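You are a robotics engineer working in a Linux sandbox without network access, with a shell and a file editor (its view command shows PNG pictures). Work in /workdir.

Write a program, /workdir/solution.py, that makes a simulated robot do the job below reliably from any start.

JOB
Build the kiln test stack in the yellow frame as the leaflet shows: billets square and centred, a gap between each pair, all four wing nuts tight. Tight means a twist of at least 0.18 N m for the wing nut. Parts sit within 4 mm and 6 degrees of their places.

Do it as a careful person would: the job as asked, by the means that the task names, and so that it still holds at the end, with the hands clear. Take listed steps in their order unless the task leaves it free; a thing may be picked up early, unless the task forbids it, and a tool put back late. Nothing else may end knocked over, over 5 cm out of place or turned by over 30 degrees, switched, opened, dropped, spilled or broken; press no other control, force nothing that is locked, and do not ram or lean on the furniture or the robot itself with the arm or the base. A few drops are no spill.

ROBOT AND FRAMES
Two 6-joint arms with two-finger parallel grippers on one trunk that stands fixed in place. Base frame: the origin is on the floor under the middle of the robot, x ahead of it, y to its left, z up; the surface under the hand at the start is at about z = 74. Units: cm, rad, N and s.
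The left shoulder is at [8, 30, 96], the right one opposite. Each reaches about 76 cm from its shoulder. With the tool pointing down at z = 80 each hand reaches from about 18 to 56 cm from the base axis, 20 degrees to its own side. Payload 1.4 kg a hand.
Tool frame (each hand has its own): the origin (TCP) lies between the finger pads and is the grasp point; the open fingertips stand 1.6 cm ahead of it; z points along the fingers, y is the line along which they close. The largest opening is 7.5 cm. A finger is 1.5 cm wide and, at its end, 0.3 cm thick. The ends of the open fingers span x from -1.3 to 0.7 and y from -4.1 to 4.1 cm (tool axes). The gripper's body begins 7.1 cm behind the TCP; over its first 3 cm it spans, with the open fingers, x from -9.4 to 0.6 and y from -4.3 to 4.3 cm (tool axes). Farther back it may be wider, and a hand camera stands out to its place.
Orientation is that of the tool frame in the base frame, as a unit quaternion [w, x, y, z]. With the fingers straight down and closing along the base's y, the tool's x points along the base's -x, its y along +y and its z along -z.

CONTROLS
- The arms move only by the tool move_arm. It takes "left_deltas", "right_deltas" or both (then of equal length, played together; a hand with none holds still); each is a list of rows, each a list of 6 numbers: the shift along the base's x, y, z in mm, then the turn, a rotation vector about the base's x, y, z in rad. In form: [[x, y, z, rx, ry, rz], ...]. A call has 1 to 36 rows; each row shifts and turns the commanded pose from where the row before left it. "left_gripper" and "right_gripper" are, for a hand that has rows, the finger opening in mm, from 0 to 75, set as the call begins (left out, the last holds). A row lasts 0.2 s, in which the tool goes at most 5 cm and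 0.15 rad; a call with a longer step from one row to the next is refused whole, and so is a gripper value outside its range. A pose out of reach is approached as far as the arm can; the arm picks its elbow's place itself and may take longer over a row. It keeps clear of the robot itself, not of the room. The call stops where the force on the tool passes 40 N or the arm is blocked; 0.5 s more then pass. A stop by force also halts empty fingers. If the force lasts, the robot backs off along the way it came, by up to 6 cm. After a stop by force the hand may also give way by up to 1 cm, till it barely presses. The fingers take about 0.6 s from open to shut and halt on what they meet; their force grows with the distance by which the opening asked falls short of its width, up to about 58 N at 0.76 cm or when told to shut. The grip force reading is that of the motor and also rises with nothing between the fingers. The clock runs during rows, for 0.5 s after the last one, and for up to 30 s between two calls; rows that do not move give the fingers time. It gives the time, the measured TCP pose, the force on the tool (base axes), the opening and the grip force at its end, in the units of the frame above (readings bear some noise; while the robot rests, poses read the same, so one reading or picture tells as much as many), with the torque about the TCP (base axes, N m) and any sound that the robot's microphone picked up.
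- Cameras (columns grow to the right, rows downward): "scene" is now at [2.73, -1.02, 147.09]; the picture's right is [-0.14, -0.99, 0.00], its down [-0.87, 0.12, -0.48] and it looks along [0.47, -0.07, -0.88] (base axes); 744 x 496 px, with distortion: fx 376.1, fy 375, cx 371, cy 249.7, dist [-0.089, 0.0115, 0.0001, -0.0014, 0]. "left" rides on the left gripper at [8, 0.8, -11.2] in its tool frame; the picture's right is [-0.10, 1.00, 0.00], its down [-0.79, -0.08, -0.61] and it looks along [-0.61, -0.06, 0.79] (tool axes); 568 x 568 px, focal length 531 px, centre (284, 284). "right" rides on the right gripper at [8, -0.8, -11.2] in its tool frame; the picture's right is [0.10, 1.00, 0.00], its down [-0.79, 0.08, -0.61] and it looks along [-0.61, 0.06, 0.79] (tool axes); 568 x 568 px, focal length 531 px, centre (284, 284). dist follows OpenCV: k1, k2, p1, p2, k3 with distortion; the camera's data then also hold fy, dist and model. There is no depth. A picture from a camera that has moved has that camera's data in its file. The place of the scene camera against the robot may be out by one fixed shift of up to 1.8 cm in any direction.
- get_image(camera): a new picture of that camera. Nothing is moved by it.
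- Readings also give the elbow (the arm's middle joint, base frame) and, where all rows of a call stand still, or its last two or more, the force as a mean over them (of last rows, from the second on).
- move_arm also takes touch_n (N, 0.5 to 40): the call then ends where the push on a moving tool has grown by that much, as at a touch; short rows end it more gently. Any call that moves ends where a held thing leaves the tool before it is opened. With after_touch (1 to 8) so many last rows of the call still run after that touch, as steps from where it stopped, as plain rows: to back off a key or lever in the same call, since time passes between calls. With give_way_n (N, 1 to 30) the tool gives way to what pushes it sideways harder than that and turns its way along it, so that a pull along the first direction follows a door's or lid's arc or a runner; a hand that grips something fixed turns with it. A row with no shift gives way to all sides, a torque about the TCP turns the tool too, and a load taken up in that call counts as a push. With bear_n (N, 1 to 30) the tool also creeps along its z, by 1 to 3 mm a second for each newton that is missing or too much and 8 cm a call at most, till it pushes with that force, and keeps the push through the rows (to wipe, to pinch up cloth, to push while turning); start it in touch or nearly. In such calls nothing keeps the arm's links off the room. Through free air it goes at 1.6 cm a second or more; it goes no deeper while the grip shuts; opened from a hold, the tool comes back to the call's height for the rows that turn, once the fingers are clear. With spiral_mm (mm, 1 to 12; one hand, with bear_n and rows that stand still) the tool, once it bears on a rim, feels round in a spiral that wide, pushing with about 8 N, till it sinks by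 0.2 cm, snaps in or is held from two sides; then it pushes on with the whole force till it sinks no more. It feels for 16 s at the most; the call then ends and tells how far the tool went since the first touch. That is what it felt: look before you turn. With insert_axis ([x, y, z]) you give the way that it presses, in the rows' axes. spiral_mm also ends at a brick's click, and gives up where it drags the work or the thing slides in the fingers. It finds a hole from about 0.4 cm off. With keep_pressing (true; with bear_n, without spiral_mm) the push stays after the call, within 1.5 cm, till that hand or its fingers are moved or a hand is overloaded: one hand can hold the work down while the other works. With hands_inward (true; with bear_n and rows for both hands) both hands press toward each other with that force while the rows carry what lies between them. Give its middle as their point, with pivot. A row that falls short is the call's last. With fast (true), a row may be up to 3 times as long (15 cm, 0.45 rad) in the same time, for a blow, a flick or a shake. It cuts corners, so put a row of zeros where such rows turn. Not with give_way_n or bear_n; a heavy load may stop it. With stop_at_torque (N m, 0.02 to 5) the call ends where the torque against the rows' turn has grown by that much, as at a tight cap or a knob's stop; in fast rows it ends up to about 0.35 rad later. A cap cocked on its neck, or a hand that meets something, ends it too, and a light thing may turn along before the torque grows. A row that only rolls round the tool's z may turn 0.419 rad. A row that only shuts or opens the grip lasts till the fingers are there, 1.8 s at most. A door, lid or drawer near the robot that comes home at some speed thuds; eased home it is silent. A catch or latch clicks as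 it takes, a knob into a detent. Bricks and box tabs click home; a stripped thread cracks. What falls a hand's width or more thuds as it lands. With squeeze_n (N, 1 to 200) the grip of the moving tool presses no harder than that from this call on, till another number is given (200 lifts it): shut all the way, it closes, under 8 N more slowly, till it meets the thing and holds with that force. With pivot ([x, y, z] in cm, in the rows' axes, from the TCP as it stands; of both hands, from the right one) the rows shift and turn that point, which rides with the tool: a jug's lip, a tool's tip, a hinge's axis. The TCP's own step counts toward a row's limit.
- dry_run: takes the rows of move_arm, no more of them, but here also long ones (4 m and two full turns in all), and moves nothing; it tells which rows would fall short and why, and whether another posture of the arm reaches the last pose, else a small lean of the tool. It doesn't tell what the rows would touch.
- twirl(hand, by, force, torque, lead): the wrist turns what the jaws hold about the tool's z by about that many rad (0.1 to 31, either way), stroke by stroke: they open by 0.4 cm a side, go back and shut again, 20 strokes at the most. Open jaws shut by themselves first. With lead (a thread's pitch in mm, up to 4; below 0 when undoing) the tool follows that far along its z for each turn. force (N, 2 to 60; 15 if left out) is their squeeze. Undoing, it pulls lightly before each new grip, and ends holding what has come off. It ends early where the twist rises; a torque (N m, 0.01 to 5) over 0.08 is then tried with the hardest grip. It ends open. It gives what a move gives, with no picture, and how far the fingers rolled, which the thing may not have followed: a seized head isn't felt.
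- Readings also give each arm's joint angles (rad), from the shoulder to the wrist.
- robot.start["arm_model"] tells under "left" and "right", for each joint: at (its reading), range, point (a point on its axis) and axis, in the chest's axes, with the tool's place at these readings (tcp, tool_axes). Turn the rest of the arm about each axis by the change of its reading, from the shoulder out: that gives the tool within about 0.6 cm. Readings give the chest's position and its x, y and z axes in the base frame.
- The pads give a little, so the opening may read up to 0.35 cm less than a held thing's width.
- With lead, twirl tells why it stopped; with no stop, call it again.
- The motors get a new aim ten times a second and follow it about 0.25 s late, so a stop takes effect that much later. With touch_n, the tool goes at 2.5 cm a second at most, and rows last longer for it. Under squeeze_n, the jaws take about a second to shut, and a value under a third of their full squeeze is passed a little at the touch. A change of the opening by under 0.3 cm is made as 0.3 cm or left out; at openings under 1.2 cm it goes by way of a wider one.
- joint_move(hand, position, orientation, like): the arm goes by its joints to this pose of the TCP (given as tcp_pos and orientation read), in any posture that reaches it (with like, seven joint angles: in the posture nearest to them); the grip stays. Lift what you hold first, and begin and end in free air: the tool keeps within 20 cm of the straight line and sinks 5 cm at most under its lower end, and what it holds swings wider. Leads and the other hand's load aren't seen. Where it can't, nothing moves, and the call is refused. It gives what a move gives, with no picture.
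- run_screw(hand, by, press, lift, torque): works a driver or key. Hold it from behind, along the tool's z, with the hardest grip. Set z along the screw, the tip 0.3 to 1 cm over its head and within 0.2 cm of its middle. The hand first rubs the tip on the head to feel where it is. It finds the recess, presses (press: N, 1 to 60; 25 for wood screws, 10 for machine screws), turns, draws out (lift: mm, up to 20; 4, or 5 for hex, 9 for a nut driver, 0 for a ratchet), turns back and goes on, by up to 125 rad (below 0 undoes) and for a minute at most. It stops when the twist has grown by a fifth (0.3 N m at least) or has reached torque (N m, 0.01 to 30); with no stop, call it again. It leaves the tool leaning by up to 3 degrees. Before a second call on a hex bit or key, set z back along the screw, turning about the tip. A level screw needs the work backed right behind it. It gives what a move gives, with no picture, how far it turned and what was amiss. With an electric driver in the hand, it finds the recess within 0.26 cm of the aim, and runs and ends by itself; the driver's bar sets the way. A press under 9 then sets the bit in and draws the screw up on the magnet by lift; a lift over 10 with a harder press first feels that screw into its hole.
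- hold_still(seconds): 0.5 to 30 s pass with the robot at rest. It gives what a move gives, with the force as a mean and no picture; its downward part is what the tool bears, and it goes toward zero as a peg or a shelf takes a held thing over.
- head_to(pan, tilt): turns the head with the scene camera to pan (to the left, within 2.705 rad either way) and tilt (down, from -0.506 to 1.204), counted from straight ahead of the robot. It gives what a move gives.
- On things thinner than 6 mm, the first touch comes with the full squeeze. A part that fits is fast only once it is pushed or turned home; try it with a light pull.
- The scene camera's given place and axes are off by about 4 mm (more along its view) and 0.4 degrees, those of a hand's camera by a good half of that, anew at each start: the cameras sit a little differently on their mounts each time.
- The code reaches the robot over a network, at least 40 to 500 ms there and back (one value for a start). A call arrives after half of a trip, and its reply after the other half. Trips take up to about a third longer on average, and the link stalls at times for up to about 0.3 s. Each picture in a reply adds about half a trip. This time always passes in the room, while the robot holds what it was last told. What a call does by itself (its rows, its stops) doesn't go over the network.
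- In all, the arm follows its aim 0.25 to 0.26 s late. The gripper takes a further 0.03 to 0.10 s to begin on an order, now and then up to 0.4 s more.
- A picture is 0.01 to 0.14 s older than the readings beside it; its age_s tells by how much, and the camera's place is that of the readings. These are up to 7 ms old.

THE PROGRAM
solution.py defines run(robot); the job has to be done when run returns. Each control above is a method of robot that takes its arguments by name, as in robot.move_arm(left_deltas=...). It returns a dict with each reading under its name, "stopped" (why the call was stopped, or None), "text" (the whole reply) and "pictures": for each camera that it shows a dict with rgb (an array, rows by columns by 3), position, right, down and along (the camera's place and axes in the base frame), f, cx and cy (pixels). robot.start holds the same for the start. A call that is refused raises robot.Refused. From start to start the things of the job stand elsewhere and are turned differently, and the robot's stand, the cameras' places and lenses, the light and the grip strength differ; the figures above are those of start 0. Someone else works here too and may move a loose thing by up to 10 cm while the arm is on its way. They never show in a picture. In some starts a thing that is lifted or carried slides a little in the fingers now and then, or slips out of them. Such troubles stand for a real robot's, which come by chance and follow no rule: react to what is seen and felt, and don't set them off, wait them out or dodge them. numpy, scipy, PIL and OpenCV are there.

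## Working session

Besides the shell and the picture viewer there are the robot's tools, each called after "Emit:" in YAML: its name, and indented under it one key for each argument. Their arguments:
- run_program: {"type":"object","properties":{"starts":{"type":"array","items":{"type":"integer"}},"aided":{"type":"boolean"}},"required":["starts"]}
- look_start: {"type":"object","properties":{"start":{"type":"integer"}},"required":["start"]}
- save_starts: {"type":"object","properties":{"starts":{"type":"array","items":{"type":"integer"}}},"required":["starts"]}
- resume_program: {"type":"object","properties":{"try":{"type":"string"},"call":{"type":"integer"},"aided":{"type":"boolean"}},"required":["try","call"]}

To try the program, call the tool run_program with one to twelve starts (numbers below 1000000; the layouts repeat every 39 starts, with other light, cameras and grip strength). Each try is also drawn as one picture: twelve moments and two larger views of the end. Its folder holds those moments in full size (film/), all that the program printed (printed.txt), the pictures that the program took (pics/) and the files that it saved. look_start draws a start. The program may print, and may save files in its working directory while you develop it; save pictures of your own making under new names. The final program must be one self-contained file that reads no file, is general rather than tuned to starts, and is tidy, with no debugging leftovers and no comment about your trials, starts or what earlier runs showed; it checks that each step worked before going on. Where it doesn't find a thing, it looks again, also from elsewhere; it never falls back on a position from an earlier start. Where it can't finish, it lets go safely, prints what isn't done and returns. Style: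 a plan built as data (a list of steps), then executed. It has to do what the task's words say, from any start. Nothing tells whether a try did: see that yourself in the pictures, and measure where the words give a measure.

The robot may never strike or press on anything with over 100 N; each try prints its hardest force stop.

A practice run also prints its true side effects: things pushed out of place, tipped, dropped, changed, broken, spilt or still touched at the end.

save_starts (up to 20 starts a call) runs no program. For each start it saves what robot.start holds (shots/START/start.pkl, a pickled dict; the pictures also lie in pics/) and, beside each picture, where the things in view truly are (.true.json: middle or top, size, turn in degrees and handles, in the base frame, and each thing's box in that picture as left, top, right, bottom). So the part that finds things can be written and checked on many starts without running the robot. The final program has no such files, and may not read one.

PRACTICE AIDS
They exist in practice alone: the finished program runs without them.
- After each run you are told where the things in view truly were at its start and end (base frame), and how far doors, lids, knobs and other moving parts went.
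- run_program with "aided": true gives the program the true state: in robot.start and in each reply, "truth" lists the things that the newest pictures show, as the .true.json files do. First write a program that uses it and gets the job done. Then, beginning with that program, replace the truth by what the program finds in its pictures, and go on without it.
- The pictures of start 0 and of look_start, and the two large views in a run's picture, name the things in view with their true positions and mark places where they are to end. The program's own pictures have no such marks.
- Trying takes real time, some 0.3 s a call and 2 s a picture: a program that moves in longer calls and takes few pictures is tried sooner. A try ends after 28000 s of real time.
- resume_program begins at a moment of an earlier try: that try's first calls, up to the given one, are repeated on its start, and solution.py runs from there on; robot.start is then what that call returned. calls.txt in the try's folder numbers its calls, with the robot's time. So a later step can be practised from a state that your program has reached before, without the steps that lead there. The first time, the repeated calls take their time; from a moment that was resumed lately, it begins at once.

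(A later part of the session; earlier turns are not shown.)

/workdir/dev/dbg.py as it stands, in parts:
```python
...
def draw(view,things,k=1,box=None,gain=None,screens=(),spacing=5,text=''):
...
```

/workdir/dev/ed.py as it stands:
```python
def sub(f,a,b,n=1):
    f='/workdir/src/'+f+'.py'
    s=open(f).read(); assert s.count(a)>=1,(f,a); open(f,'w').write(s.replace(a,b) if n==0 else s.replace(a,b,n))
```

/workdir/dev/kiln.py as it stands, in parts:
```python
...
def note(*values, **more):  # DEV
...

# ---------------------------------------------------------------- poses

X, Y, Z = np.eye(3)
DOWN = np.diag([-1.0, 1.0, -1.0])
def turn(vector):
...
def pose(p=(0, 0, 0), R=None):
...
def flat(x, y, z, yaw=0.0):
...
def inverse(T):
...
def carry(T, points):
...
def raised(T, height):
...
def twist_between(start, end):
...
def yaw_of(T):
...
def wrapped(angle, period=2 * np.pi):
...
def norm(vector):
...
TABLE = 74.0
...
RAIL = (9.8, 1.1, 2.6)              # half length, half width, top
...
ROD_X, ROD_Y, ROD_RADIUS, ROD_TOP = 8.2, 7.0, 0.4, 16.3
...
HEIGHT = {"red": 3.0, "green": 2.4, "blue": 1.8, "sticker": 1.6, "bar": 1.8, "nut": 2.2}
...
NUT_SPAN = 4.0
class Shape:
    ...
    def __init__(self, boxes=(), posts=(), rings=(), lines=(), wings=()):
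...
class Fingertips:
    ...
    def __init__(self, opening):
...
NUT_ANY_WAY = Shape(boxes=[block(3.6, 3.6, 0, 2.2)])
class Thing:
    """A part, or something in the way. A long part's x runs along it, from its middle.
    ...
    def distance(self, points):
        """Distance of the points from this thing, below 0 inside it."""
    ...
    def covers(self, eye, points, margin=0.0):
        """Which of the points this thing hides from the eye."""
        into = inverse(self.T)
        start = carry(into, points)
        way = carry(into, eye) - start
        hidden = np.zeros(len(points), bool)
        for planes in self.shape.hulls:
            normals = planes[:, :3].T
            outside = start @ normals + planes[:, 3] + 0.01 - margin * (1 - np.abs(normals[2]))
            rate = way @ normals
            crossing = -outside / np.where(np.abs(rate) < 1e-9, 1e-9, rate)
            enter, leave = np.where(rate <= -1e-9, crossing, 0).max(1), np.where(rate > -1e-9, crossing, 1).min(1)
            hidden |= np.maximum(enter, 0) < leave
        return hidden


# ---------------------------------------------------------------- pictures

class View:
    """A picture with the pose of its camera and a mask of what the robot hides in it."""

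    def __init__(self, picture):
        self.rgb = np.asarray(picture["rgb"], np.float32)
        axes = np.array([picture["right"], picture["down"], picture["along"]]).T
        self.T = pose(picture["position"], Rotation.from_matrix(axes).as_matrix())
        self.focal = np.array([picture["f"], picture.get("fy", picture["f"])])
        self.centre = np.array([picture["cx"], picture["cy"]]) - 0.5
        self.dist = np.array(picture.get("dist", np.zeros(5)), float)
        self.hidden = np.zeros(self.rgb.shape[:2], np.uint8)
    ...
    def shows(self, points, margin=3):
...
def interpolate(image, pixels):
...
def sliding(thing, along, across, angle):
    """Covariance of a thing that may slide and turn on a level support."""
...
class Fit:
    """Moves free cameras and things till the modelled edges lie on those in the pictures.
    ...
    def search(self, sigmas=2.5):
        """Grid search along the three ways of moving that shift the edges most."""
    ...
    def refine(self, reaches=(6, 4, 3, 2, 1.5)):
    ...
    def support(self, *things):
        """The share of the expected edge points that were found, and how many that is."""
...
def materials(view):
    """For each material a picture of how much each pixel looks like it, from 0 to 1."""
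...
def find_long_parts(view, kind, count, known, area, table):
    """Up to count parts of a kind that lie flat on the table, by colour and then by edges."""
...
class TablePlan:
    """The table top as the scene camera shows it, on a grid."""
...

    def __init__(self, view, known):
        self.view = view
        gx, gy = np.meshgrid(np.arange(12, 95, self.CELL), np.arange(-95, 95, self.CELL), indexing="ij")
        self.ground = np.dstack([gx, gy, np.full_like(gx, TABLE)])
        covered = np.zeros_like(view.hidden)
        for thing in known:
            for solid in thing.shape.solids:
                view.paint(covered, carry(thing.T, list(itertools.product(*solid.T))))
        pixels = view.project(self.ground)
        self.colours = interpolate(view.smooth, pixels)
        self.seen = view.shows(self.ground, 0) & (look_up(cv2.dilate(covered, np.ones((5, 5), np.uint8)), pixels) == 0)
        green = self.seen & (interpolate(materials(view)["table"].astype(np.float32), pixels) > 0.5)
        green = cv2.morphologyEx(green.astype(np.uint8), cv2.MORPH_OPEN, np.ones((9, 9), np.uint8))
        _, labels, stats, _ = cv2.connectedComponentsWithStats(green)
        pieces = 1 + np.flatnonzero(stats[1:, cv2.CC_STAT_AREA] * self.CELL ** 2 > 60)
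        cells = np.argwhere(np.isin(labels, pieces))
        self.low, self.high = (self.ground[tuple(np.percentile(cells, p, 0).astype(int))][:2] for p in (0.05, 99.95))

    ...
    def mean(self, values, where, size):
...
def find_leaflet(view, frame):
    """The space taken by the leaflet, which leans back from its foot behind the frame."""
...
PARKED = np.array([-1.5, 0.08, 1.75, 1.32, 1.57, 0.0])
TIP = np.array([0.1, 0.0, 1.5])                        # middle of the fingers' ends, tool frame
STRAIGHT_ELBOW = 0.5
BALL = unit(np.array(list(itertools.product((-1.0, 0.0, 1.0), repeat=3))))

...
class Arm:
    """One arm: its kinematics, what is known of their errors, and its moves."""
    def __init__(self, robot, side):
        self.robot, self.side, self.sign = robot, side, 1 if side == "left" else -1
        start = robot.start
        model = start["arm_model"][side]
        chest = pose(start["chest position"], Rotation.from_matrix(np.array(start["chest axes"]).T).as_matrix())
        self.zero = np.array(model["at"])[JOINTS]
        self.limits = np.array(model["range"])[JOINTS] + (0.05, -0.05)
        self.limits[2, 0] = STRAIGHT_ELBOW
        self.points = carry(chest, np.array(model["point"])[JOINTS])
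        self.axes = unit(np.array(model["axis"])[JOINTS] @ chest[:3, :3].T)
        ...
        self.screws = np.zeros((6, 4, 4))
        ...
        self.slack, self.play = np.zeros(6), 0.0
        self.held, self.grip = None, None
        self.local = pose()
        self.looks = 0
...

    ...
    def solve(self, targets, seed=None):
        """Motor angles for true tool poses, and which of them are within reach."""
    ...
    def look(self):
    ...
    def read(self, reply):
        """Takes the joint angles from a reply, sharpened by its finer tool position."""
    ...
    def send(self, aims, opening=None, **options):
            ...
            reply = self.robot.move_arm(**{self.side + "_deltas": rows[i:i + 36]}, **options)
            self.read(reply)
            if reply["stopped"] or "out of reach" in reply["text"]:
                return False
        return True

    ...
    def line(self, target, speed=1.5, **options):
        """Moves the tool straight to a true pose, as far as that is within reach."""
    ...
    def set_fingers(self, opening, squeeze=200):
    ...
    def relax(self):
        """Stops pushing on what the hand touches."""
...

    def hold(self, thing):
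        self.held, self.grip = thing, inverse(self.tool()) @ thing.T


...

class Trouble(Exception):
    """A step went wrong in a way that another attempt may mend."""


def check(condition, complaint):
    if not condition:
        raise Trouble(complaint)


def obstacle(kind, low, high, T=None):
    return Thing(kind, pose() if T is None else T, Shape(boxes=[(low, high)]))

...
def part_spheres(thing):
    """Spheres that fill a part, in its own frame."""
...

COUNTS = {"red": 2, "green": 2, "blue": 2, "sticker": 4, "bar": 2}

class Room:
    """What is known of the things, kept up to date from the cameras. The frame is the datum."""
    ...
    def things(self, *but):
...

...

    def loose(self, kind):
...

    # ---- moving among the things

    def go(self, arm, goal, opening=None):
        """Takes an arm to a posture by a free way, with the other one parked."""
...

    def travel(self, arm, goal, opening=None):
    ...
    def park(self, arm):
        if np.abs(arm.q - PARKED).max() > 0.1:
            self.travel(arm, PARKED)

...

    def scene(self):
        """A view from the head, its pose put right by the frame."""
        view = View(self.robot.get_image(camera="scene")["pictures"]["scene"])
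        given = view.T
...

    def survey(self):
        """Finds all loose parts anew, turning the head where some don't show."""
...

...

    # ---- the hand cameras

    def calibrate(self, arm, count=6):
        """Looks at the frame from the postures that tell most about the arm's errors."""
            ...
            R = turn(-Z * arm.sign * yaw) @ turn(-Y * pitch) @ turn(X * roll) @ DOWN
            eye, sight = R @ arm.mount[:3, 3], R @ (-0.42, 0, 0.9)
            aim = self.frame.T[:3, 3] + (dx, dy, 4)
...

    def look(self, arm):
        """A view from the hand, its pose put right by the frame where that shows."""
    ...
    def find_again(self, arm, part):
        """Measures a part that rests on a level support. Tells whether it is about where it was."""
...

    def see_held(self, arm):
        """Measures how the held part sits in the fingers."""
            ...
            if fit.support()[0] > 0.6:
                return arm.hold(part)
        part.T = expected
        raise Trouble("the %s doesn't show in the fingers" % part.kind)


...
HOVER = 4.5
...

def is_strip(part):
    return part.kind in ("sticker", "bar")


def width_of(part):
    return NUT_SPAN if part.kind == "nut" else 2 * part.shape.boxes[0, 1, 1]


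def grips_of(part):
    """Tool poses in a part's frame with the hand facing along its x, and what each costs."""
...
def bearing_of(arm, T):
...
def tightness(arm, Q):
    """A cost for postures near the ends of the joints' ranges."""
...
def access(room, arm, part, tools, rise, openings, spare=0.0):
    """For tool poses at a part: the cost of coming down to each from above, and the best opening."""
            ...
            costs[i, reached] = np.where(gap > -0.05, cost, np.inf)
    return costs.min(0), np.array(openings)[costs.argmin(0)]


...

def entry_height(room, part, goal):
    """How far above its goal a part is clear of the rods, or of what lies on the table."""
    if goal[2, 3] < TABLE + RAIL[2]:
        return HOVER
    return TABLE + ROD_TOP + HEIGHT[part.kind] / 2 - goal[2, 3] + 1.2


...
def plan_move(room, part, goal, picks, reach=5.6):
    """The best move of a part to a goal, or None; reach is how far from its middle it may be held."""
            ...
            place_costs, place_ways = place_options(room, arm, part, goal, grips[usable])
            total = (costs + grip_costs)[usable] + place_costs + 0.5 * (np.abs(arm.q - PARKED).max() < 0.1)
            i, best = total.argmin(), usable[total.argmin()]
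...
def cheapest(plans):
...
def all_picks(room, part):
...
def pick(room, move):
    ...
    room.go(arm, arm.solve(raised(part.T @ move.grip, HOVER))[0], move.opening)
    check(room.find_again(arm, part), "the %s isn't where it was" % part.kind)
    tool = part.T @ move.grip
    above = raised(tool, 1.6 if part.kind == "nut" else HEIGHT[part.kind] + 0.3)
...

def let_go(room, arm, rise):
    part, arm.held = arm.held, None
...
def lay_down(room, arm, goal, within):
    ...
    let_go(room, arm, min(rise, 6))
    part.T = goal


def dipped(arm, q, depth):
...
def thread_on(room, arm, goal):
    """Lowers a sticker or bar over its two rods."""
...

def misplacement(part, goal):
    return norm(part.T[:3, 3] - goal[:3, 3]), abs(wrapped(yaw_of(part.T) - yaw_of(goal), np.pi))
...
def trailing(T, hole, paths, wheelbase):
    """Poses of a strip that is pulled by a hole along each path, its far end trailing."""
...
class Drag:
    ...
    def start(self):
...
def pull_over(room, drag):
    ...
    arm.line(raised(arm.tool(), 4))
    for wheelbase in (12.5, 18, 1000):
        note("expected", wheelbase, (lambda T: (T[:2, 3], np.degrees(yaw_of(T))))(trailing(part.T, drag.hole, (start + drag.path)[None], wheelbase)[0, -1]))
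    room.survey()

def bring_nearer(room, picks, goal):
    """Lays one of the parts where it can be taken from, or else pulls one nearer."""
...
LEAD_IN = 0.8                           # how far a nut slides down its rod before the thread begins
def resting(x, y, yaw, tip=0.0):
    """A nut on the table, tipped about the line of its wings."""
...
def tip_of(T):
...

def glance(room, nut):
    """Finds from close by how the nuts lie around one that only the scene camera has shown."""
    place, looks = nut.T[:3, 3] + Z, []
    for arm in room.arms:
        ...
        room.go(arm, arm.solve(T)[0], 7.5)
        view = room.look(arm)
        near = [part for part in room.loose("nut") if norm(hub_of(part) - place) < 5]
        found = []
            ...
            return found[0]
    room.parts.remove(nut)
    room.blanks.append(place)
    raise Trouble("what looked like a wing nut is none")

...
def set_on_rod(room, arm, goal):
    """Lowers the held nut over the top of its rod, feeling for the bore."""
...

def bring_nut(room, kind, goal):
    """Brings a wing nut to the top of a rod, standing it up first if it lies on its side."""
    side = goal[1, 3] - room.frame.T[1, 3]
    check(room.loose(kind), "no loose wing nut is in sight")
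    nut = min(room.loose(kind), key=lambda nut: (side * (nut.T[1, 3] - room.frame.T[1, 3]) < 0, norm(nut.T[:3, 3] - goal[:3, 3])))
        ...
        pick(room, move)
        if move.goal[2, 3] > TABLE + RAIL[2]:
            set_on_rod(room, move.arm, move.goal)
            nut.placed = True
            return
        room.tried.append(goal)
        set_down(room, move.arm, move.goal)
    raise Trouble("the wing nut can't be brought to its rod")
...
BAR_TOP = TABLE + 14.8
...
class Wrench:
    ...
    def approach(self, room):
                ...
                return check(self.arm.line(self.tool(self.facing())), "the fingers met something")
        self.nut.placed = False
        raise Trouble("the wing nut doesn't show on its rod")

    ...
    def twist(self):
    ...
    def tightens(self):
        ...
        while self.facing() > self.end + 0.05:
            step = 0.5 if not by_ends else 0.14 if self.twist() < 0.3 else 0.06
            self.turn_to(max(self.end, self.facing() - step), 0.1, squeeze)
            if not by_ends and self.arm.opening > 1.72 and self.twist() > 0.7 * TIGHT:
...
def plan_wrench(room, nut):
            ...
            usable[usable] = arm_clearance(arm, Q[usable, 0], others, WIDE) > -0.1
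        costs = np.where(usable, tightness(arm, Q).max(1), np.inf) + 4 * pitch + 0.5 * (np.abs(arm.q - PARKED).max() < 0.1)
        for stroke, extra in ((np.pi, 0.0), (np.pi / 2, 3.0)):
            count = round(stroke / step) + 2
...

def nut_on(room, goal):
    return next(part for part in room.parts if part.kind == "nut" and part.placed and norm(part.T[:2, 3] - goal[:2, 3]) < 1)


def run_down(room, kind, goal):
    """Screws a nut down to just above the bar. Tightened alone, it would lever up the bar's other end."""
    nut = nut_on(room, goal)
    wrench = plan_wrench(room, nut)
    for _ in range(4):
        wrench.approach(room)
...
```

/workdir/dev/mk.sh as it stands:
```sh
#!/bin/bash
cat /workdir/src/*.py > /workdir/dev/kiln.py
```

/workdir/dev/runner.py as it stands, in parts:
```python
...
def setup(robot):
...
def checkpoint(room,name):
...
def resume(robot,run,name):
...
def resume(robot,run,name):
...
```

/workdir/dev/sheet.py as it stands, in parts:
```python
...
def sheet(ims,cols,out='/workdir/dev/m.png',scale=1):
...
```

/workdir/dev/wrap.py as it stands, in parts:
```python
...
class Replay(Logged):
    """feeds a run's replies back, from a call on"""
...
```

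```bash
cd /workdir; cat runs/030*/printed.txt | tail; grep -v -E ' (held|settle|found|fit) ' runs/030*/notes.txt | sed -E 's/\[[^]]*\|[^]]* ([-0-9.]+)\]/\1/; s/\[[^]]*\]//' | cut -c1-80
```

```text
0 wrench right 0.00 0 -66.99 180.00
2 on rod True 0.52  29.10 expected 0.04 28.78 <1>
5 turned 0.70 0.4 1.57  M 0.04 h 0.04 1685.80 
6 turned 28.41 0.2 1.60  M 0.05 h 0.04 1687.80 
7 turned 28.37 0.3 1.60  M 0.06 h 0.03 1689.80 
8 turned 28.61 0.0 1.60  M 0.05 h 0.02 1691.80 
9 turned 9.98 0.2 1.60  M 0.04 h 0.01 1693.00 
11 turned 0.43 0.7 1.57  M 0.05 h 0.01 1700.60 
12 turned 27.88 0.8 1.60  M 0.03 h 0.01 1702.60 
13 turned 28.29 0.4 1.60  M 0.06 h -0.00 1704.70 
14 turned 28.21 0.4 1.60  M 0.04 h -0.01 1706.70 
15 turned 28.40 0.2 1.60  M 0.02 h -0.02 1708.70 
16 turned 28.18 0.5 1.60  M 0.11 h -0.03 1710.70 
17 turned 28.58 0.1 1.60  M 0.05 h -0.04 1712.70 
18 turned 9.56 0.2 1.60  M 0.03 h -0.05 1713.90 
20 turned 0.83 0.3 1.57  M 0.01 h -0.06 1721.60 
21 turned 28.09 0.6 1.60  M 0.10 h -0.06 1723.60 
22 turned 28.23 0.4 1.60  M 0.04 h -0.07 1725.60 
23 turned 27.98 0.7 1.60  M 0.09 h -0.08 1727.60 
24 turned 27.84 0.8 1.60  M 0.06 h -0.09 1729.60 
25 turned 27.98 0.7 1.51  M 0.12 h -0.09 1731.70 
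26 turned 27.16 1.5 1.51  M 0.21 h -0.10 1733.70 
27 turned 10.87 1.1 1.51  M 0.22 h -0.11 1735.10 
29 turned 0.65 0.5 1.48  M 0.11 h -0.12 1742.70 
30 turned 27.18 1.5 1.51  M 0.20 h -0.12 1744.70 
31 turned 26.28 2.4 1.51  M 0.26 h -0.13 1746.70 
32 turned 22.31 6.3 1.88  M 0.93 h -0.14 1749.20 
35 CHECKPOINT 20 call 35 t 1752.80
35 wrench right 0.98 0.15 -69.52 180.00
37 on rod True 0.48  14.42 expected 0.04 13.73 <2>
40 turned 0.98 0.2 1.57  M 0.06 h 0.04 1761.50 
41 turned 28.12 0.5 1.60  M 0.02 h 0.04 1763.70 
42 turned 28.35 0.3 1.60  M 0.06 h 0.03 1765.80 
43 turned 26.20 0.2 1.60  M 0.03 h 0.02 1767.60 
47 turned 0.59 0.6 1.55  M 0.04 h 0.01 1776.90 
48 turned 27.94 0.7 1.58  M 0.05 h 0.01 1778.90 
49 turned 28.12 0.5 1.58  M 0.09 h 0.00 1780.90 
50 turned 27.99 0.7 1.58  M 0.02 h -0.01 1782.90 
51 turned 27.62 1.0 1.58  M 0.07 h -0.02 1784.90 
52 turned 27.61 1.0 1.58  M 0.10 h -0.03 1786.90 
53 turned 27.52 1.1 1.58  M 0.19 h -0.04 1788.90 
54 turned 12.38 0.6 1.55  M 0.08 h -0.05 1790.40 
57 turned 0.63 0.5 1.54  M 0.01 h -0.05 1798.80 
58 turned 27.35 1.3 1.50  M 0.22 h -0.05 1800.80 
59 turned 26.91 1.7 1.50  M 0.17 h -0.06 1802.80 
60 turned 26.66 2.0 1.50  M 0.32 h -0.07 1804.80 
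61 turned 19.65 9.0 1.85  M 1.40 h -0.08 1807.40 
64 CHECKPOINT 21 call 64 t 1811.20
64 wrench right 0.00 0 -46.89 180.00
66 on rod True 0.41  169.67 expected -0.06 144.61 <3>
70 turned 0.40 0.7 1.57  M 0.09 h -0.06 1822.70 
71 turned 23.95 4.7 1.64  M 0.81 h -0.07 1824.70 
72 turned -0.37 2.7 1.62  M 0.59 h -0.07 1825.50 
75 CHECKPOINT 22 call 75 t 1829.20
75 wrench right 4.21 0.30 -16.14 90.00
77 on rod True 0.49  50.43 expected -0.10 24.01 <4>
81 turned 0.30 0.8 1.57  M 0.10 h -0.10 1840.30 
82 turned 25.82 2.8 1.51  M 0.40 h -0.10 1842.30 
83 turned 15.92 12.7 2.23  M 2.10 h -0.10 1844.50 
86 CHECKPOINT 23 call 86 t 1848.90
```

```bash
cd /workdir && cat dev/wrap.py dev/p6.py; cp -r src src_bak2; grep -n "tried" src/*.py
```

```text
"""dev only: logs the calls of a run"""
import pickle,os,re,sys,json,glob,copy,time
import numpy as np, cv2
def strip(r):
    r=dict(r)
    if r.get('pictures'): r['pictures']={c:{k:v for k,v in p.items() if k!='rgb'} for c,p in r['pictures'].items()}
    return r
class Logged:
    def __init__(s,robot):
        s.robot=robot; s.start=robot.start; s.Refused=robot.Refused; s.n=0
        s.number=int(re.search(r'start(\d+)',os.getcwd()).group(1))
        s.f=open('log.pkl','wb'); pickle.dump(robot.start,s.f); s.f.flush()
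    def __getattr__(s,name):
        if name.startswith('__'): raise AttributeError(name)
        def call(**k):
            t=time.time(); r=getattr(s.robot,name)(**k); s.n+=1
            pickle.dump((s.n,name,k,strip(r),time.time()-t),s.f); s.f.flush()
            return r
        return call
def load(run,pics=True):
    if not os.path.isdir(run): run=sorted(glob.glob(f'/workdir/runs/{run}*'))[0]
    f=open(run+'/log.pkl','rb'); start=pickle.load(f); L=[]
    while True:
        try: L.append(pickle.load(f))
        except EOFError: break
    files={}
    for c in('scene','left','right'): files[c]=sorted(glob.glob(run+f'/pics/*_{c}.png'),key=lambda x:int(os.path.basename(x).split('_')[0]))
    for c in files:
        ps=[r['pictures'][c] for n,name,k,r,t in L if c in (r.get('pictures') or {})]
        for p,x in zip(ps[::-1],files[c][::-1]): p['file']=x
    return start,L
def with_rgb(p):
    return {**p,'rgb':cv2.imread(p['file'])[...,::-1].copy()}
class End(Exception): pass
class Replay(Logged):
    """feeds a run's replies back, from a call on"""
    def __init__(s,run,n=0):
        s.start,s.L=load(run); s.n=n; s.Refused=KeyError
    def __getattr__(s,name):
        if name.startswith('__'): raise AttributeError(name)
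        def call(**k):
            if s.n>=len(s.L): raise End(f'end of log at {name}')
            n,nm,kk,r,t=s.L[s.n]
            if nm!=name: raise End(f'diverged at {n}: {name} for {nm}')
            s.n+=1; r=dict(r)
            if r.get('pictures'): r['pictures']={c:with_rgb(p) for c,p in r['pictures'].items()}
            return r
        return call
from dbg import *
FR=pickle.load(open('FR.pkl','rb')); ims=[]
def one(s):
    S,tr=shot(s); v=View(S['pictures']['scene']); t0=time.time()
    for h in('left','right'): Arm(Fake(S),h).hide_in(v)
    top=np.array([(x,y,89.6) for x in np.linspace(-9,14.2,6) for y in np.linspace(-44,44,12)]); v.paint(v.hidden,top)
    sc,x,y,yaw=candidates(v,'frame',TABLE+1,(42,0,35),1,np.arange(-.4,.41,.1))[0]
    F=Thing('frame',flat(x,y,TABLE,yaw))
    f=Fit([v],[F],{F:sliding(F,1.5,1.5,.08),v:spread((0,0,.8),.007)},spacing=3).search().refine()
    known=[F]; leaf=find_leaflet(v,F); o='' if leaf else 'NOLEAF'
    if leaf: known.append(leaf); o+=str((leaf.shape.boxes[0,:,:2]-F.T[:2,3]).round(0).ravel())
    tp=TablePlan(v,known)
    T=truth_things(tr); sh=F.T[:3,3]-[round((F.T[0,3]-3)/5)*5+3,round(F.T[1,3]/5)*5,74]
    for k,n in(('red',2),('green',2),('blue',2),('sticker',4),('bar',2)):
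        P=find_long_parts(v,k,n,known,(48,0,68),tp); known+=P
        for t in T:
            if t.kind!=k: continue
            d=min([norm(p.T[:3,3]-sh-t.T[:3,3])+10*abs(wrapped(yaw_of(p.T)-yaw_of(t.T),np.pi)) for p in P]+[99])
            vis=v.shows(carry(t.T,[(x,0,1) for x in np.linspace(-10,10,11)])).mean()
            if d>1.5 and vis>.8: o+=f' miss {k} {d:.1f} vis{vis:.1f};'
        for p in P:
            if min(norm(p.T[:3,3]-sh-t.T[:3,3]) for t in T if t.kind==k)>3: o+=f' false {k};'
    tp=TablePlan(v,known); sp=tp.spots(); TN=[np.array(t['centre']) for t in tr if t['name']=='wing nut']
    N=[Thing('nut',flat(*p[:2],74),NUT_ANY_WAY) for _,p in sp]
    ds=[(c,min(norm((p-sh-c2)[:2]) for c2 in TN)) for c,p in sp]
    o+=' T %s'%np.r_[tp.low-F.T[:2,3],tp.high-F.T[:2,3]].round(0)+' nuts '+' '.join('%.0f'%c for c,d in ds if d<1.5)+' /%d'%v.shows(np.array(TN),8).sum()
    print(s,'%.0fs'%(time.time()-t0),o,flush=True)
    return draw(v,[k for k in known if k is not leaf]+N,spacing=3)
if __name__=='__main__':
    ims=[one(s) for s in eval(sys.argv[1])]
    sheet(ims[:4],2)
src/g_scene.py:13:        self.parts, self.tried, self.blanks = [], [], []
src/i_nearer.py:20:    random = np.random.default_rng(len(room.tried))
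src/i_nearer.py:81:    random = np.random.default_rng(len(room.tried))
src/i_nearer.py:136:    room.tried.append(goal)
src/j_nuts.py:126:    random = np.random.default_rng(len(room.tried))
src/j_nuts.py:210:        room.tried.append(goal)
```

```bash
cd /workdir && cat > /tmp/e2.py <<'EOF'
import sys; sys.path.insert(0,'/workdir/dev')
from ed import sub
# tighten steps
sub('k_turning','''            step = 0.5 if not by_ends else 0.14 if self.twist() < 0.3 else 0.06
''','''            step = (0.14 if self.twist() < 0.3 else 0.06) if by_ends else (0.35 if self.twist() < 0.17 else 0.14)
''')
sub('k_turning','''        costs = np.where(usable, tightness(arm, Q).max(1), np.inf) + 4 * pitch + 0.5 * (np.abs(arm.q - PARKED).max() < 0.1)
''','''        costs = np.where(usable, tightness(arm, Q).max(1), np.inf) + 4 * pitch + 0.5 * arm.is_parked() + room.variety()
''')
sub('k_turning','''        self.nut.placed = False
        raise Trouble("the wing nut doesn't show on its rod")''','''        if self.nut.T[2, 3] > BAR_TOP + 0.6:
            room.forget(self.nut)
        raise Trouble("the wing nut doesn't show on its rod")''')
sub('k_turning','''def nut_on(room, goal):
    return next(part for part in room.parts if part.kind == "nut" and part.placed and norm(part.T[:2, 3] - goal[:2, 3]) < 1)


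''','')
sub('k_turning','''    nut = nut_on(room, goal)
    wrench = plan_wrench(room, nut)
    for _ in range(4):''','''    nut = room.placed_at(kind, goal) or bring_nut(room, kind, goal)
    wrench = plan_wrench(room, nut)
    for _ in range(4):''')
sub('k_turning','''    nut = nut_on(room, goal)
    wrench = plan_wrench(room, nut)
    wrench.approach''','''    wrench = plan_wrench(room, room.placed_at(kind, goal))
    wrench.approach''')
# Trouble goes before the arm
sub('f_room','''class Trouble(Exception):
    """A step went wrong in a way that another attempt may mend."""


def check(condition, complaint):
    if not condition:
        raise Trouble(complaint)


''','')
sub('a_geometry','''# ---------------------------------------------------------------- poses
''','''class Trouble(Exception):
    """A step went wrong in a way that another attempt may mend."""


def check(condition, complaint):
    if not condition:
        raise Trouble(complaint)


# ---------------------------------------------------------------- poses
''')
sub('h_parts','''def is_strip(part):
    return part.kind in ("sticker", "bar")


def width_of(part):
    return NUT_SPAN if part.kind == "nut" else 2 * part.shape.boxes[0, 1, 1]


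''','')
sub('b_shapes','''            hidden |= np.maximum(enter, 0) < leave
        return hidden
''','''            hidden |= np.maximum(enter, 0) < leave
        return hidden


def is_strip(part):
    return part.kind in ("sticker", "bar")


def width_of(part):
    return NUT_SPAN if part.kind == "nut" else 2 * part.shape.boxes[0, 1, 1]


def lies_low(T):
    """Whether a part at this pose is on the table, not on the frame."""
    return T[2, 3] < TABLE + RAIL[2]
''')
sub('e_arm','''            self.read(reply)
            if reply["stopped"]''','''            self.read(reply)
            if self.held:
                check(self.opening > width_of(self.held) - 0.7, "the %s slipped out of the fingers" % self.held.kind)
            if reply["stopped"]''')
sub('e_arm','''    def hold(self, thing):''','''    def is_parked(self):
        return np.abs(self.q - PARKED).max() < 0.1

    def hold(self, thing):''')
sub('e_arm','''        self.held, self.grip = None, None
''','''        self.held = self.grip = self.taken_at = None
''')
sub('h_parts','''place_costs + 0.5 * (np.abs(arm.q - PARKED).max() < 0.1)''','''place_costs + 0.5 * arm.is_parked()''')
sub('h_parts','''    return costs.min(0), np.array(openings)[costs.argmin(0)]''','''    return costs.min(0) + room.variety(len(tools)), np.array(openings)[costs.argmin(0)]''')
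sub('h_parts','''    check(room.find_again(arm, part), "the %s isn't where it was" % part.kind)
    tool = part.T @ move.grip''','''    room.confirm(arm, part)
    tool = part.T @ move.grip''')
sub('h_parts','''    arm.hold(part)
    check(arm.line(raised(arm.tool(), HOVER - 1))''','''    arm.hold(part)
    arm.taken_at = arm.tool()
    check(arm.line(raised(arm.tool(), HOVER - 1))''')
sub('h_parts','''    if goal[2, 3] < TABLE + RAIL[2]:
        return HOVER''','''    if lies_low(goal):
        return HOVER''')
sub('h_parts','''def entry_height(room, part, goal):''','''def entry_height(part, goal):''')
sub('h_parts','entry_height(room, ','entry_height(',0)
sub('h_parts','def let_go(room, arm, rise)','def let_go(arm, rise)')
sub('h_parts','let_go(room, ','let_go(',0)
sub('j_nuts','let_go(room, ','let_go(',0)
sub('h_parts','''    let_go(arm, min(rise, 6))
    part.T = goal
''','''    part.T = goal
    let_go(arm, min(rise, 6))
''',0)
sub('h_parts','''    part.T = goal
    let_go(arm, min(rise, 6))
''','''    let_go(arm, goal, min(rise, 6))
''',0)
sub('h_parts','''def let_go(arm, rise):
    part, arm.held = arm.held, None
''','''def let_go(arm, rest, rise):
    """Opens the fingers, which leaves the held part at the pose rest, and draws the hand up."""
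    part, arm.held = arm.held, None
    part.T = rest
''')
sub('j_nuts','''    let_go(arm, HOVER)
    nut.T = resting(*nut.T[:2, 3], yaw_of(nut.T), np.round(tip_of(goal) / (np.pi / 2)) * np.pi / 2)
''','''    let_go(arm, resting(*nut.T[:2, 3], yaw_of(nut.T), np.round(tip_of(goal) / (np.pi / 2)) * np.pi / 2), HOVER)
''')
sub('j_nuts','''            let_go(arm, 2.5)
            nut.T = flat(*goal[:2, 3], goal[2, 3] - LEAD_IN, yaw_of(nut.T))
            return
''','''            nut.placed = True
            return let_go(arm, flat(*goal[:2, 3], goal[2, 3] - LEAD_IN, yaw_of(nut.T)), 2.5)
''')
sub('j_nuts','''        if move.goal[2, 3] > TABLE + RAIL[2]:
            set_on_rod(room, move.arm, move.goal)
            nut.placed = True
            return
        room.tried.append(goal)
''','''        if not lies_low(move.goal):
            set_on_rod(room, move.arm, move.goal)
            return nut
''')
sub('j_nuts','''    random = np.random.default_rng(len(room.tried))
''','''    random = room.random
''')
sub('j_nuts','''    side = goal[1, 3] - room.frame.T[1, 3]
    check(''','''    if room.placed_at(kind, goal):
        return room.placed_at(kind, goal)
    side = goal[1, 3] - room.frame.T[1, 3]
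    check(''')
sub('k_turning','room.placed_at(kind, goal) or bring_nut(room, kind, goal)','bring_nut(room, kind, goal)')
sub('i_nearer','''    random = np.random.default_rng(len(room.tried))
''','''    random = room.random
''',0)
sub('i_nearer','''    room.tried.append(goal)
''','')
sub('i_nearer','''    check(room.find_again(arm, part), "the %s isn't where it was" % part.kind)
''','''    room.confirm(arm, part)
''')
sub('i_nearer','''    for wheelbase in (12.5, 18, 1000):
        note("expected", wheelbase, (lambda T: (T[:2, 3], np.degrees(yaw_of(T))))(trailing(part.T, drag.hole, (start + drag.path)[None], wheelbase)[0, -1]))
''','''    part.T = trailing(part.T, drag.hole, (start + drag.path)[None], 18)[0, -1]
    note("expected", part.T[:2, 3], np.degrees(yaw_of(part.T)))
''')
# glance with shared vantages
s=open('/workdir/src/j_nuts.py').read()
a=s.index('    place, looks = nut.T'); b=s.index('        view = room.look(arm)\n        near')
s=s[:a]+'''    place = nut.T[:3, 3] + Z
    for arm, q in vantages(room, place, 21)[:3]:
        room.go(arm, q, 7.5)
'''+s[b:]
s=s.replace('''    room.parts.remove(nut)
    room.blanks.append(place)
''','''    room.forget(nut)
''')
s=s.replace('''def glance(room, nut):''','''def vantages(room, place, distance):
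    """Arms and postures that have the hand's camera this far from a place, the best first."""
    looks = []
    for arm in room.arms:
        tools = []
        for swing, lean in itertools.product((0, -0.7, 0.7), (0, 0.3, 0.6)):
            R = turn(Z * (bearing_of(arm, pose(place)) + swing)) @ turn(-Y * lean) @ DOWN
            tools.append(pose(place - R @ (arm.mount[:3, 3] + distance * SIGHT), R))
        costs = access(room, arm, None, tools, 0.5, [7.5])[0] + 3 * np.abs(np.array(tools)[:, 2, 0])
        looks += [(cost + 0.05 * norm(place - arm.points[0]), arm, T) for cost, T in zip(costs, tools) if np.isfinite(cost)]
    return [(arm, arm.solve(T)[0]) for _, arm, T in sorted(looks, key=lambda look: look[0])]


def glance(room, nut):''')
open('/workdir/src/j_nuts.py','w').write(s)
sub('e_arm','''STRAIGHT_ELBOW = 0.5
''','''SIGHT = np.array([-0.42, 0.0, 0.9])                    # where the hand's camera sees past the fingers
STRAIGHT_ELBOW = 0.5
''')
sub('g_scene','R @ (-0.42, 0, 0.9)','R @ SIGHT')
# the room
s=open('/workdir/src/g_scene.py').read()
s=s.replace('"bar": 2}','"bar": 2, "nut": 4}')
s=s.replace('''        self.parts, self.tried, self.blanks = [], [], []
        self.scene_error = np.zeros(6)
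        self.head = robot.start["head pan, tilt"]
''','''        self.parts = []
        self.blanks = []        # places where a part was looked for in vain
        self.setbacks = 0       # failed attempts at the present step
        self.random = np.random.default_rng(0)
        self.scene_error = np.zeros(6)
        self.head, self.turned = robot.start["head pan, tilt"], 0.0
''')
s=s.replace('''    # ---- moving among the things
''','''    def placed_at(self, kind, goal):
        near = [part for part in self.parts if part.kind == kind and part.placed and norm(part.T[:3, 3] - goal[:3, 3]) < 2.5]
        return near[0] if near else None

    def missing(self, kind):
        return max(0, COUNTS[kind] - sum(part.kind == kind for part in self.parts))

    def forget(self, part):
        self.parts.remove(part)
        self.blanks.append(part.T[:3, 3])

    def variety(self, count=None):
        """Chance costs that grow with the setbacks, so that a step is tried in other ways."""
        return self.random.uniform(0, 0.8 * self.setbacks, count)

    # ---- moving among the things
''')
s=s.replace('''        if np.abs(arm.q - PARKED).max() > 0.1:
''','''        if not arm.is_parked():
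''')
s=s.replace('''    def scene(self):
        """A view from the head, its pose put right by the frame."""
''','''    def scene(self, turned=0.0):
        """A view from the head with the arms out of the way, its pose put right by the frame."""
        for arm in self.arms:
            self.park(arm)
        if turned != self.turned:
            self.robot.head_to(pan=self.head[0] + turned, tilt=self.head[1])
            self.turned = turned
''')
a=s.index('    def survey(self)'); b=s.index('    # ---- the hand cameras')
s=s[:a]+'''    def in_sight(self, view, part):
        points = carry(part.T, part_spheres(part)[:, :3])
        shown = view.shows(points, 8)
        for thing in self.things(part):
            shown &= ~thing.covers(view.T[:3, 3], points, 0.3)
        return shown.mean() > 0.7

    def survey(self):
        """Finds the parts on the table anew, turning the head where some don't show."""
        spots = []
        for turned in (0, 0.45, -0.45):
            view = self.scene(turned)
            if not turned:
                self.parts = [part for part in self.parts if not (lies_low(part.T) and self.in_sight(view, part))]
            if self.frame:
                self.leaflet = self.leaflet or find_leaflet(view, self.frame)
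                self.table = self.table or TablePlan(view, self.things())
                spots += self.search_view(view)
                if sum(map(self.missing, COUNTS)) == len(self.nuts_at(spots)):
                    break
        check(self.frame, "the frame isn't in sight")
        self.parts += self.nuts_at(spots)
        note("survey", [(p.kind, p.T[:2, 3].round(1), round(np.degrees(yaw_of(p.T)))) for p in self.parts if not p.placed], view=view, things=self.parts)

    def search_view(self, view, table=None):
        """Adds the missing long parts that a view shows. Gives the spots that may be nuts."""
        area = (*self.frame.T[:2, 3] + (10, 0), 70)
        for kind in COUNTS:
            if kind != "nut" and self.missing(kind):
                self.parts += find_long_parts(view, kind, self.missing(kind), self.things(), area, self.table)
        return TablePlan(view, self.things(), table).spots()

    def nuts_at(self, spots):
        nuts = []
        spots = [(score * 0.3 ** sum(norm((place - blank)[:2]) < 1.5 for blank in self.blanks), place) for score, place in spots]
        for score, place in sorted(spots, key=lambda spot: -spot[0]):
            apart = all(thing.distance(place) > 0.6 for thing in self.things() + nuts)
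            if score > 1.3 * 0.75 ** self.setbacks and apart and len(nuts) < self.missing("nut"):
                nuts.append(Thing("nut", flat(*place[:2], TABLE), NUT_ANY_WAY))
        return nuts

    def oversee(self, parts):
        """Measures from the head where parts lie on the stack. Tells whether they all show."""
        view, found = self.scene(), True
        for part in parts:
            before = part.T
            fit = Fit([view], [part], {part: sliding(part, 0.5, 0.3, 0.02)}, self.things(), spacing=2).search().refine()
            note("overseen", part.kind, fit.support(), twist_between(before, part.T), view=view, things=[self.frame, part])
            if fit.support()[0] < 0.5:
                part.T, found = before, False
        return found

'''+s[b:]
s=s.replace('''    def see_held(self, arm):''','''    def confirm(self, arm, part):
        if not self.find_again(arm, part):
            self.forget(part)
            raise Trouble("the %s isn't where it was" % part.kind)

    def see_held(self, arm):''')
open('/workdir/src/g_scene.py','w').write(s)
sub('d_finding','''    def __init__(self, view, known):
        self.view = view''','''    def __init__(self, view, known, table=None):
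        self.view = view''')
sub('d_finding','''        green = self.seen & (interpolate(materials(view)["table"].astype(np.float32), pixels) > 0.5)
''','''        self.low, self.high = (table.low, table.high) if table else self.extent(pixels)

    def extent(self, pixels):
        green = self.seen & (interpolate(materials(self.view)["table"].astype(np.float32), pixels) > 0.5)
''')
sub('d_finding','''        self.low, self.high = (self.ground[tuple(np.percentile(cells, p, 0).astype(int))][:2] for p in (0.05, 99.95))''',
'''        return [self.ground[tuple(np.percentile(cells, p, 0).astype(int))][:2] for p in (0.05, 99.95)]''')
s=open('/workdir/src/h_parts.py').read()
a=s.index('def misplacement(')
s=s[:a]+'''def sits_at(part, goal):
    shift, angle = norm(part.T[:3, 3] - goal[:3, 3]), abs(wrapped(yaw_of(part.T) - yaw_of(goal), np.pi))
    note("placed", part.kind, (part.T - goal)[:2, 3], np.degrees(angle))
    return shift < 0.27 and angle < 0.04


def stack_part(room, kind, goal):
    """Brings a part of this kind to its place in the stack."""
    for _ in range(8):
        if room.placed_at(kind, goal):
            return
        parts = room.loose(kind)
        check(parts, "no loose %s is in sight" % kind)
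        picks = {part: all_picks(room, part) for part in [part for part in parts if not lies_low(part.T)] or parts}
        move = cheapest([plan_move(room, part, goal, options) for part, options in picks.items()])
        if not move:
            bring_nearer(room, picks, goal)
            continue
        arm, part = move.arm, move.part
        note("move", kind, arm.side, move.cost, part.T[:2, 3], move.grip[:3, 3], np.arccos(-move.grip[2, 2]), move.opening)
        pick(room, move)
        if is_strip(part):
            thread_on(room, arm, move.goal)
        else:
            lay_down(room, arm, move.goal, 0.1)
        if not (room.find_again(arm, part) or room.oversee([part])):
            room.forget(part)
            raise Trouble("the %s isn't where it was laid" % kind)
        part.placed = sits_at(part, goal)
        if part.placed and is_strip(part):
            part.T = move.goal
    raise Trouble("the %s can't be brought to its place" % kind)


def true_up(room, kind, *goals):
    """Checks a pair of billets from above, and lays anew one that is off its place."""
    for _ in range(3):
        for goal in goals:
            stack_part(room, kind, goal)
        parts = [room.placed_at(kind, goal) for goal in goals]
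        room.oversee(parts)
        astray = [part for part, goal in zip(parts, goals) if not sits_at(part, goal)]
        if not astray:
            return
        astray[0].placed = False
    raise Trouble("the %s billets don't lie square and centred" % kind)


'''
open('/workdir/src/h_parts.py','w').write(s)
open('/workdir/src/z_plan.py','w').write('''# ---------------------------------------------------------------- after a setback

def put_back(room, arm):
    """Lays the held part down where it was taken from."""
    part = arm.held
    if room.frame.distance(part.T[:3, 3]) < 8:
        arm.line(raised(arm.tool(), max(0.5, TABLE + ROD_TOP + 3 - part.T[2, 3])))
    room.travel(arm, arm.solve(raised(arm.taken_at, HOVER - 1))[0])
    arm.line(raised(arm.taken_at, 0.1), 0.8)
    let_go(arm, part.T, HOVER)


def free_hands(room):
    """Empties the hands and draws them up from whatever they touch."""
    for arm in room.arms:
        part = arm.held
        if part and arm.opening < 0.3:
            room.forget(part)
            arm.held = part = None
        if part:
            part.T = arm.tool() @ arm.grip
            put_back(room, arm)
        elif not arm.is_parked():
            arm.relax()
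            if arm.opening > 0.3:
                arm.set_fingers(arm.opening + 1.0)
            arm.line(raised(arm.tool(), 4))


def look_around(room):
    """Finds the loose parts anew, with a hand's camera where the head's doesn't show them."""
    room.survey()
    for place in room.blanks[-1:] + [carry(room.frame.T, (18, y, 0)) for y in (0, 14, -14)]:
        if any(map(room.missing, COUNTS)):
            for arm, q in vantages(room, np.r_[place[:2], TABLE], 34)[:1]:
                room.go(arm, q, 7.5)
                view = room.look(arm)
                room.parts += room.nuts_at(room.search_view(view, room.table))
                note("searched", [kind for kind in COUNTS if room.missing(kind)], view=view, things=room.parts)


# ---------------------------------------------------------------- the plan

BILLET_X = 3.7
ATTEMPTS = 7


def get_ready(room, kind):
    room.survey()
    for arm in room.arms:
        room.calibrate(arm)


def clear_hands(room, kind):
    for arm in room.arms:
        room.park(arm)


def make_plan():
    """The leaflet's steps: what each is, its action, the kind of part, and places in the frame's own axes."""
    plan, level = [("find the parts", get_ready, None, [])], RAIL[2]
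    for kind in ("red", "sticker", "green", "sticker", "blue", "bar"):
        z = level + HEIGHT[kind] / 2
        level += HEIGHT[kind]
        if kind in ("sticker", "bar"):
            plan += [("thread on a " + kind, stack_part, kind, [flat(0, side * ROD_Y, z)]) for side in (1, -1)]
        else:
            places = [flat(side * BILLET_X, 0, z, np.pi / 2) for side in (1, -1)]
            plan += [("lay a %s billet" % kind, stack_part, kind, [place]) for place in places]
            plan += [("true up the %s billets" % kind, true_up, kind, places)]
    rods = [flat(x * ROD_X, y * ROD_Y, ROD_TOP) for y in (1, -1) for x in (1, -1)]
    for rod in rods:
        plan += [("set on a wing nut", bring_nut, "nut", [rod]), ("run down a wing nut", run_down, "nut", [rod])]
    plan += [("tighten a wing nut", tighten, "nut", [rod]) for rod in rods[::-1]]
    return plan + [("clear the hands", clear_hands, None, [])]


def carry_out(room, name, action, kind, places):
    """Does one step of the plan, with new attempts after setbacks. Tells whether it is done."""
    for room.setbacks in range(ATTEMPTS):
        try:
            if room.setbacks:
                free_hands(room)
                look_around(room)
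            action(room, kind, *[room.frame.T @ place for place in places])
            return True
        except (Trouble, room.robot.Refused) as trouble:
            print("%s: %s" % (name, trouble))
            note("TROUBLE", name, trouble)
    return False


def give_up(room, steps):
    for _ in range(3):
        try:
            free_hands(room)
            clear_hands(room, None)
            break
        except (Trouble, room.robot.Refused) as trouble:
            print("letting go:", trouble)
    print("Not done:", "; ".join(name for name, *_ in steps))


def run(robot):
    room, plan = Room(robot), make_plan()
    for index, step in enumerate(plan):
        if not carry_out(room, *step):
            return give_up(room, plan[index:])
    print("The stack is built and its four wing nuts are tight.")
''')
EOF
python /tmp/e2.py && bash dev/mk.sh && python -m pyflakes dev/kiln.py 2>&1 | head; grep -n "put_back\|held = " dev/kiln.py
```

```text
python3.13: No module named pyflakes
765:        self.held = self.grip = self.taken_at = None
1493:    part, arm.held = arm.held, None
2131:def put_back(room, arm):
2147:            arm.held = part = None
2150:            put_back(room, arm)
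```

```bash
cd /workdir && cat > /tmp/e3.py <<'EOF'
import sys; sys.path.insert(0,'/workdir/dev')
from ed import sub
sub('e_arm','check(self.opening > width_of(self.held) - 0.7,','check(self.opening > self.span - 0.7,')
sub('e_arm','''        self.held, self.grip = thing, inverse(self.tool()) @ thing.T''','''        self.held, self.grip, self.span = thing, inverse(self.tool()) @ thing.T, self.opening''')
sub('e_arm','self.held = self.grip = self.taken_at = None','self.held = self.grip = self.span = self.taken_at = None')
sub('z_plan','''            part.T = arm.tool() @ arm.grip
''','''            arm.hold(part)
''')
sub('g_scene','''        self.blanks = []        # places where a part was looked for in vain
''','''        self.blanks = []        # spots that looked like nuts and were none
        self.last_seen = []     # where the part that was missed last had been
''')
sub('g_scene','''        self.blanks.append(part.T[:3, 3])
''','''        self.last_seen = [part.T[:3, 3]]
''')
sub('j_nuts','''    room.forget(nut)
''','''    room.forget(nut)
    room.blanks.append(place)
''')
sub('z_plan','room.blanks[-1:]','room.last_seen')
sub('b_shapes','return T[2, 3] < TABLE + RAIL[2]','return T[2, 3] < TABLE + RAIL[2] + 0.4')
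sub('h_parts','''    for _ in range(3):
        for goal in goals:''','''    for _ in range(4):
        for goal in goals:''')
EOF
python /tmp/e3.py; bash dev/mk.sh
cat > dev/main_run.py <<'EOF'
import os
for k in ('OMP_NUM_THREADS','OPENBLAS_NUM_THREADS','MKL_NUM_THREADS'): os.environ[k]='1'
import sys; sys.path.insert(0,'/workdir/dev')
import kiln as K, runner as R
def run(robot):
    R.full(robot)
EOF
cat >> dev/runner.py <<'EOF'
def full(robot,run=None,ck=None,stop=None,fix=None):
    import resource
    cv2.setNumThreads(1)
    robot=setup(robot)
    room=resume(robot,run,ck) if run else K.Room(robot)
    if fix: fix(room)
    plan=K.make_plan()
    try:
        for i in range(int(ck)+1 if run else 0,stop or len(plan)):
            K.note('STEP',i,plan[i][0])
            if not K.carry_out(room,*plan[i]):
                K.give_up(room,plan[i:]); break
            checkpoint(room,i)
        else: print('done')
    except Exception:
        print(traceback.format_exc()[-900:])
    print('cpu %.0f s, mem %.0f MB'%(time.process_time(),resource.getrusage(resource.RUSAGE_SELF).ru_maxrss/1024))
EOF
cat dev/dbg.py; ls runs/029*/pics | head -30 | tr '\n' ' '
```

```text
import pickle,json,glob,sys,time
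import kiln as K
from kiln import *
from sheet import sheet
np.set_printoptions(precision=2,suppress=True,linewidth=170)
HH={'red-ended billet':('red',3.0),'green-ended billet':('green',2.4),'blue-ended billet':('blue',1.8),'drilled sticker':('sticker',1.6),'clamp bar':('bar',1.8)}
def truth_things(T):
    out=[]
    for t in T:
        if t['name'] in HH:
            k,h=HH[t['name']]
            if 'billet' in t['name']: out.append(Thing(k,flat(*t['centre'],np.radians(t['yaw']))))
            else: out.append(Thing(k,flat(*t['centre'],np.radians(t['yaw']+90))))
    return out
def shot(s):
    return pickle.load(open(f'/workdir/shots/{s}/start.pkl','rb')),json.load(open(f'/workdir/shots/{s}/pics/000_scene.true.json'))['things']
def draw(view,things,k=1,box=None,gain=None,screens=(),spacing=5,text=''):
    im=view.rgb[...,::-1]
    g=gain or min(3,200/np.percentile(im,95)); im=np.clip(im*g,0,255).astype(np.uint8)
    im=im.copy(); cs,_=cv2.findContours(view.hidden,cv2.RETR_LIST,cv2.CHAIN_APPROX_NONE); cv2.drawContours(im,cs,-1,(255,120,0),1)
    x0,y0,x1,y1=box or (0,0,im.shape[1],im.shape[0])
    im=cv2.resize(im[y0:y1,x0:x1],None,fx=k,fy=k,interpolation=cv2.INTER_CUBIC)
    for t in things:
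        e=Edges(view,t,[*things,*screens],spacing); o,tr=e.measure(1.5)
        for u,oo,tt in zip(e.pixels,o,tr):
            c=(0,255,0) if tt>.3 and abs(oo)<1.2 else (255,0,255)
            p=(u+.5-(x0,y0))*k-.5
            cv2.circle(im,tuple(np.rint(p*8).astype(int)),8 if k>1.4 else 5,c,-1,cv2.LINE_AA,3)
    cv2.putText(im,text,(3,im.shape[0]-6),0,.5,(0,255,255),1)
    return im
def rough_mask(v,h):
    m=v.hidden
    for P in ([(0,325),(100,255),(145,195),(158,205),(130,455),(280,465),(285,530),(410,530),(408,260),(425,220),(490,300),(568,360),(568,568),(0,568)],):
        P=np.array(P)
        if h=='left': P=P*[-1,1]+[567,0]; P=np.vstack([P[:4],[(437,440),(285,450),(285,510),(160,520)],P[8:]])
        cv2.fillPoly(m,[P.astype(np.int32)],1)
class Fake:
    def __init__(s,start): s.start=start
616_right.json 616_right.png 618_right.json 618_right.png 641_right.json 641_right.png 651_right.json 651_right.png 653_right.json 653_right.png 658_right.json 658_right.png 660_right.json 660_right.png 665_right.json 665_right.png 670_right.json 670_right.png 672_right.json 672_right.png 677_right.json 677_right.png 683_right.json 683_right.png 687_right.json 687_right.png 718_right.json 718_right.png 720_right.json 720_right.png 
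```

```bash
cd /workdir/dev && for r in ../runs/0{08,09,10,11,12,13,14,15}*; do echo $r $(head -c 100 $r/notes.txt 2>/dev/null | head -1) $(ls $r/*.pkl 2>/dev/null| wc -l); done; cat > hs.py <<'EOF'
from dbg import *
from wrap import *
rb=Replay(sys.argv[1]); room=K.Room(rb); views=[]
look=K.Arm.look
def lk(s):
    v=look(s); views.append(v); return v
K.Arm.look=lk
room.survey(); known=list(room.parts)
try:
    for a in room.arms: room.calibrate(a)
except End as e: print(e)
ims=[]
for v in views[2:]:
    room.parts=[]; t=time.time()
    room.parts+=room.nuts_at(room.search_view(v,room.table))
    o=''
    for p in room.parts:
        d=min(norm(p.T[:2,3]-k.T[:2,3]) for k in known if k.kind==p.kind); o+=' %s %.1f;'%(p.kind,d)
    vis=[(k.kind,round(v.shows(carry(k.T,part_spheres(k)[:,:3])).mean(),1)) for k in known]
    print('%.0fs'%(time.time()-t),o,[(a,float(b)) for a,b in vis if b>.25])
    ims.append(cv2.resize(draw(v,room.parts),None,fx=.5,fy=.5,interpolation=cv2.INTER_AREA))
sheet(ims[:10],5)
EOF
```

```text
../runs/008_start0 1
../runs/008_start4 1
../runs/009_start39 1
../runs/010_start39 2
../runs/011_start39 3 scene (0.91 508) 1
../runs/012_start39 3 scene (0.91 510) 2
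../runs/013_start39 1
../runs/014_start39 3 scene (0.90 506) 9
../runs/015_start39 0 drag right 13.45 [61.79 -41.54 75.60] 0.60 [-9.10 0.62 -16.17 2.07] 5
```

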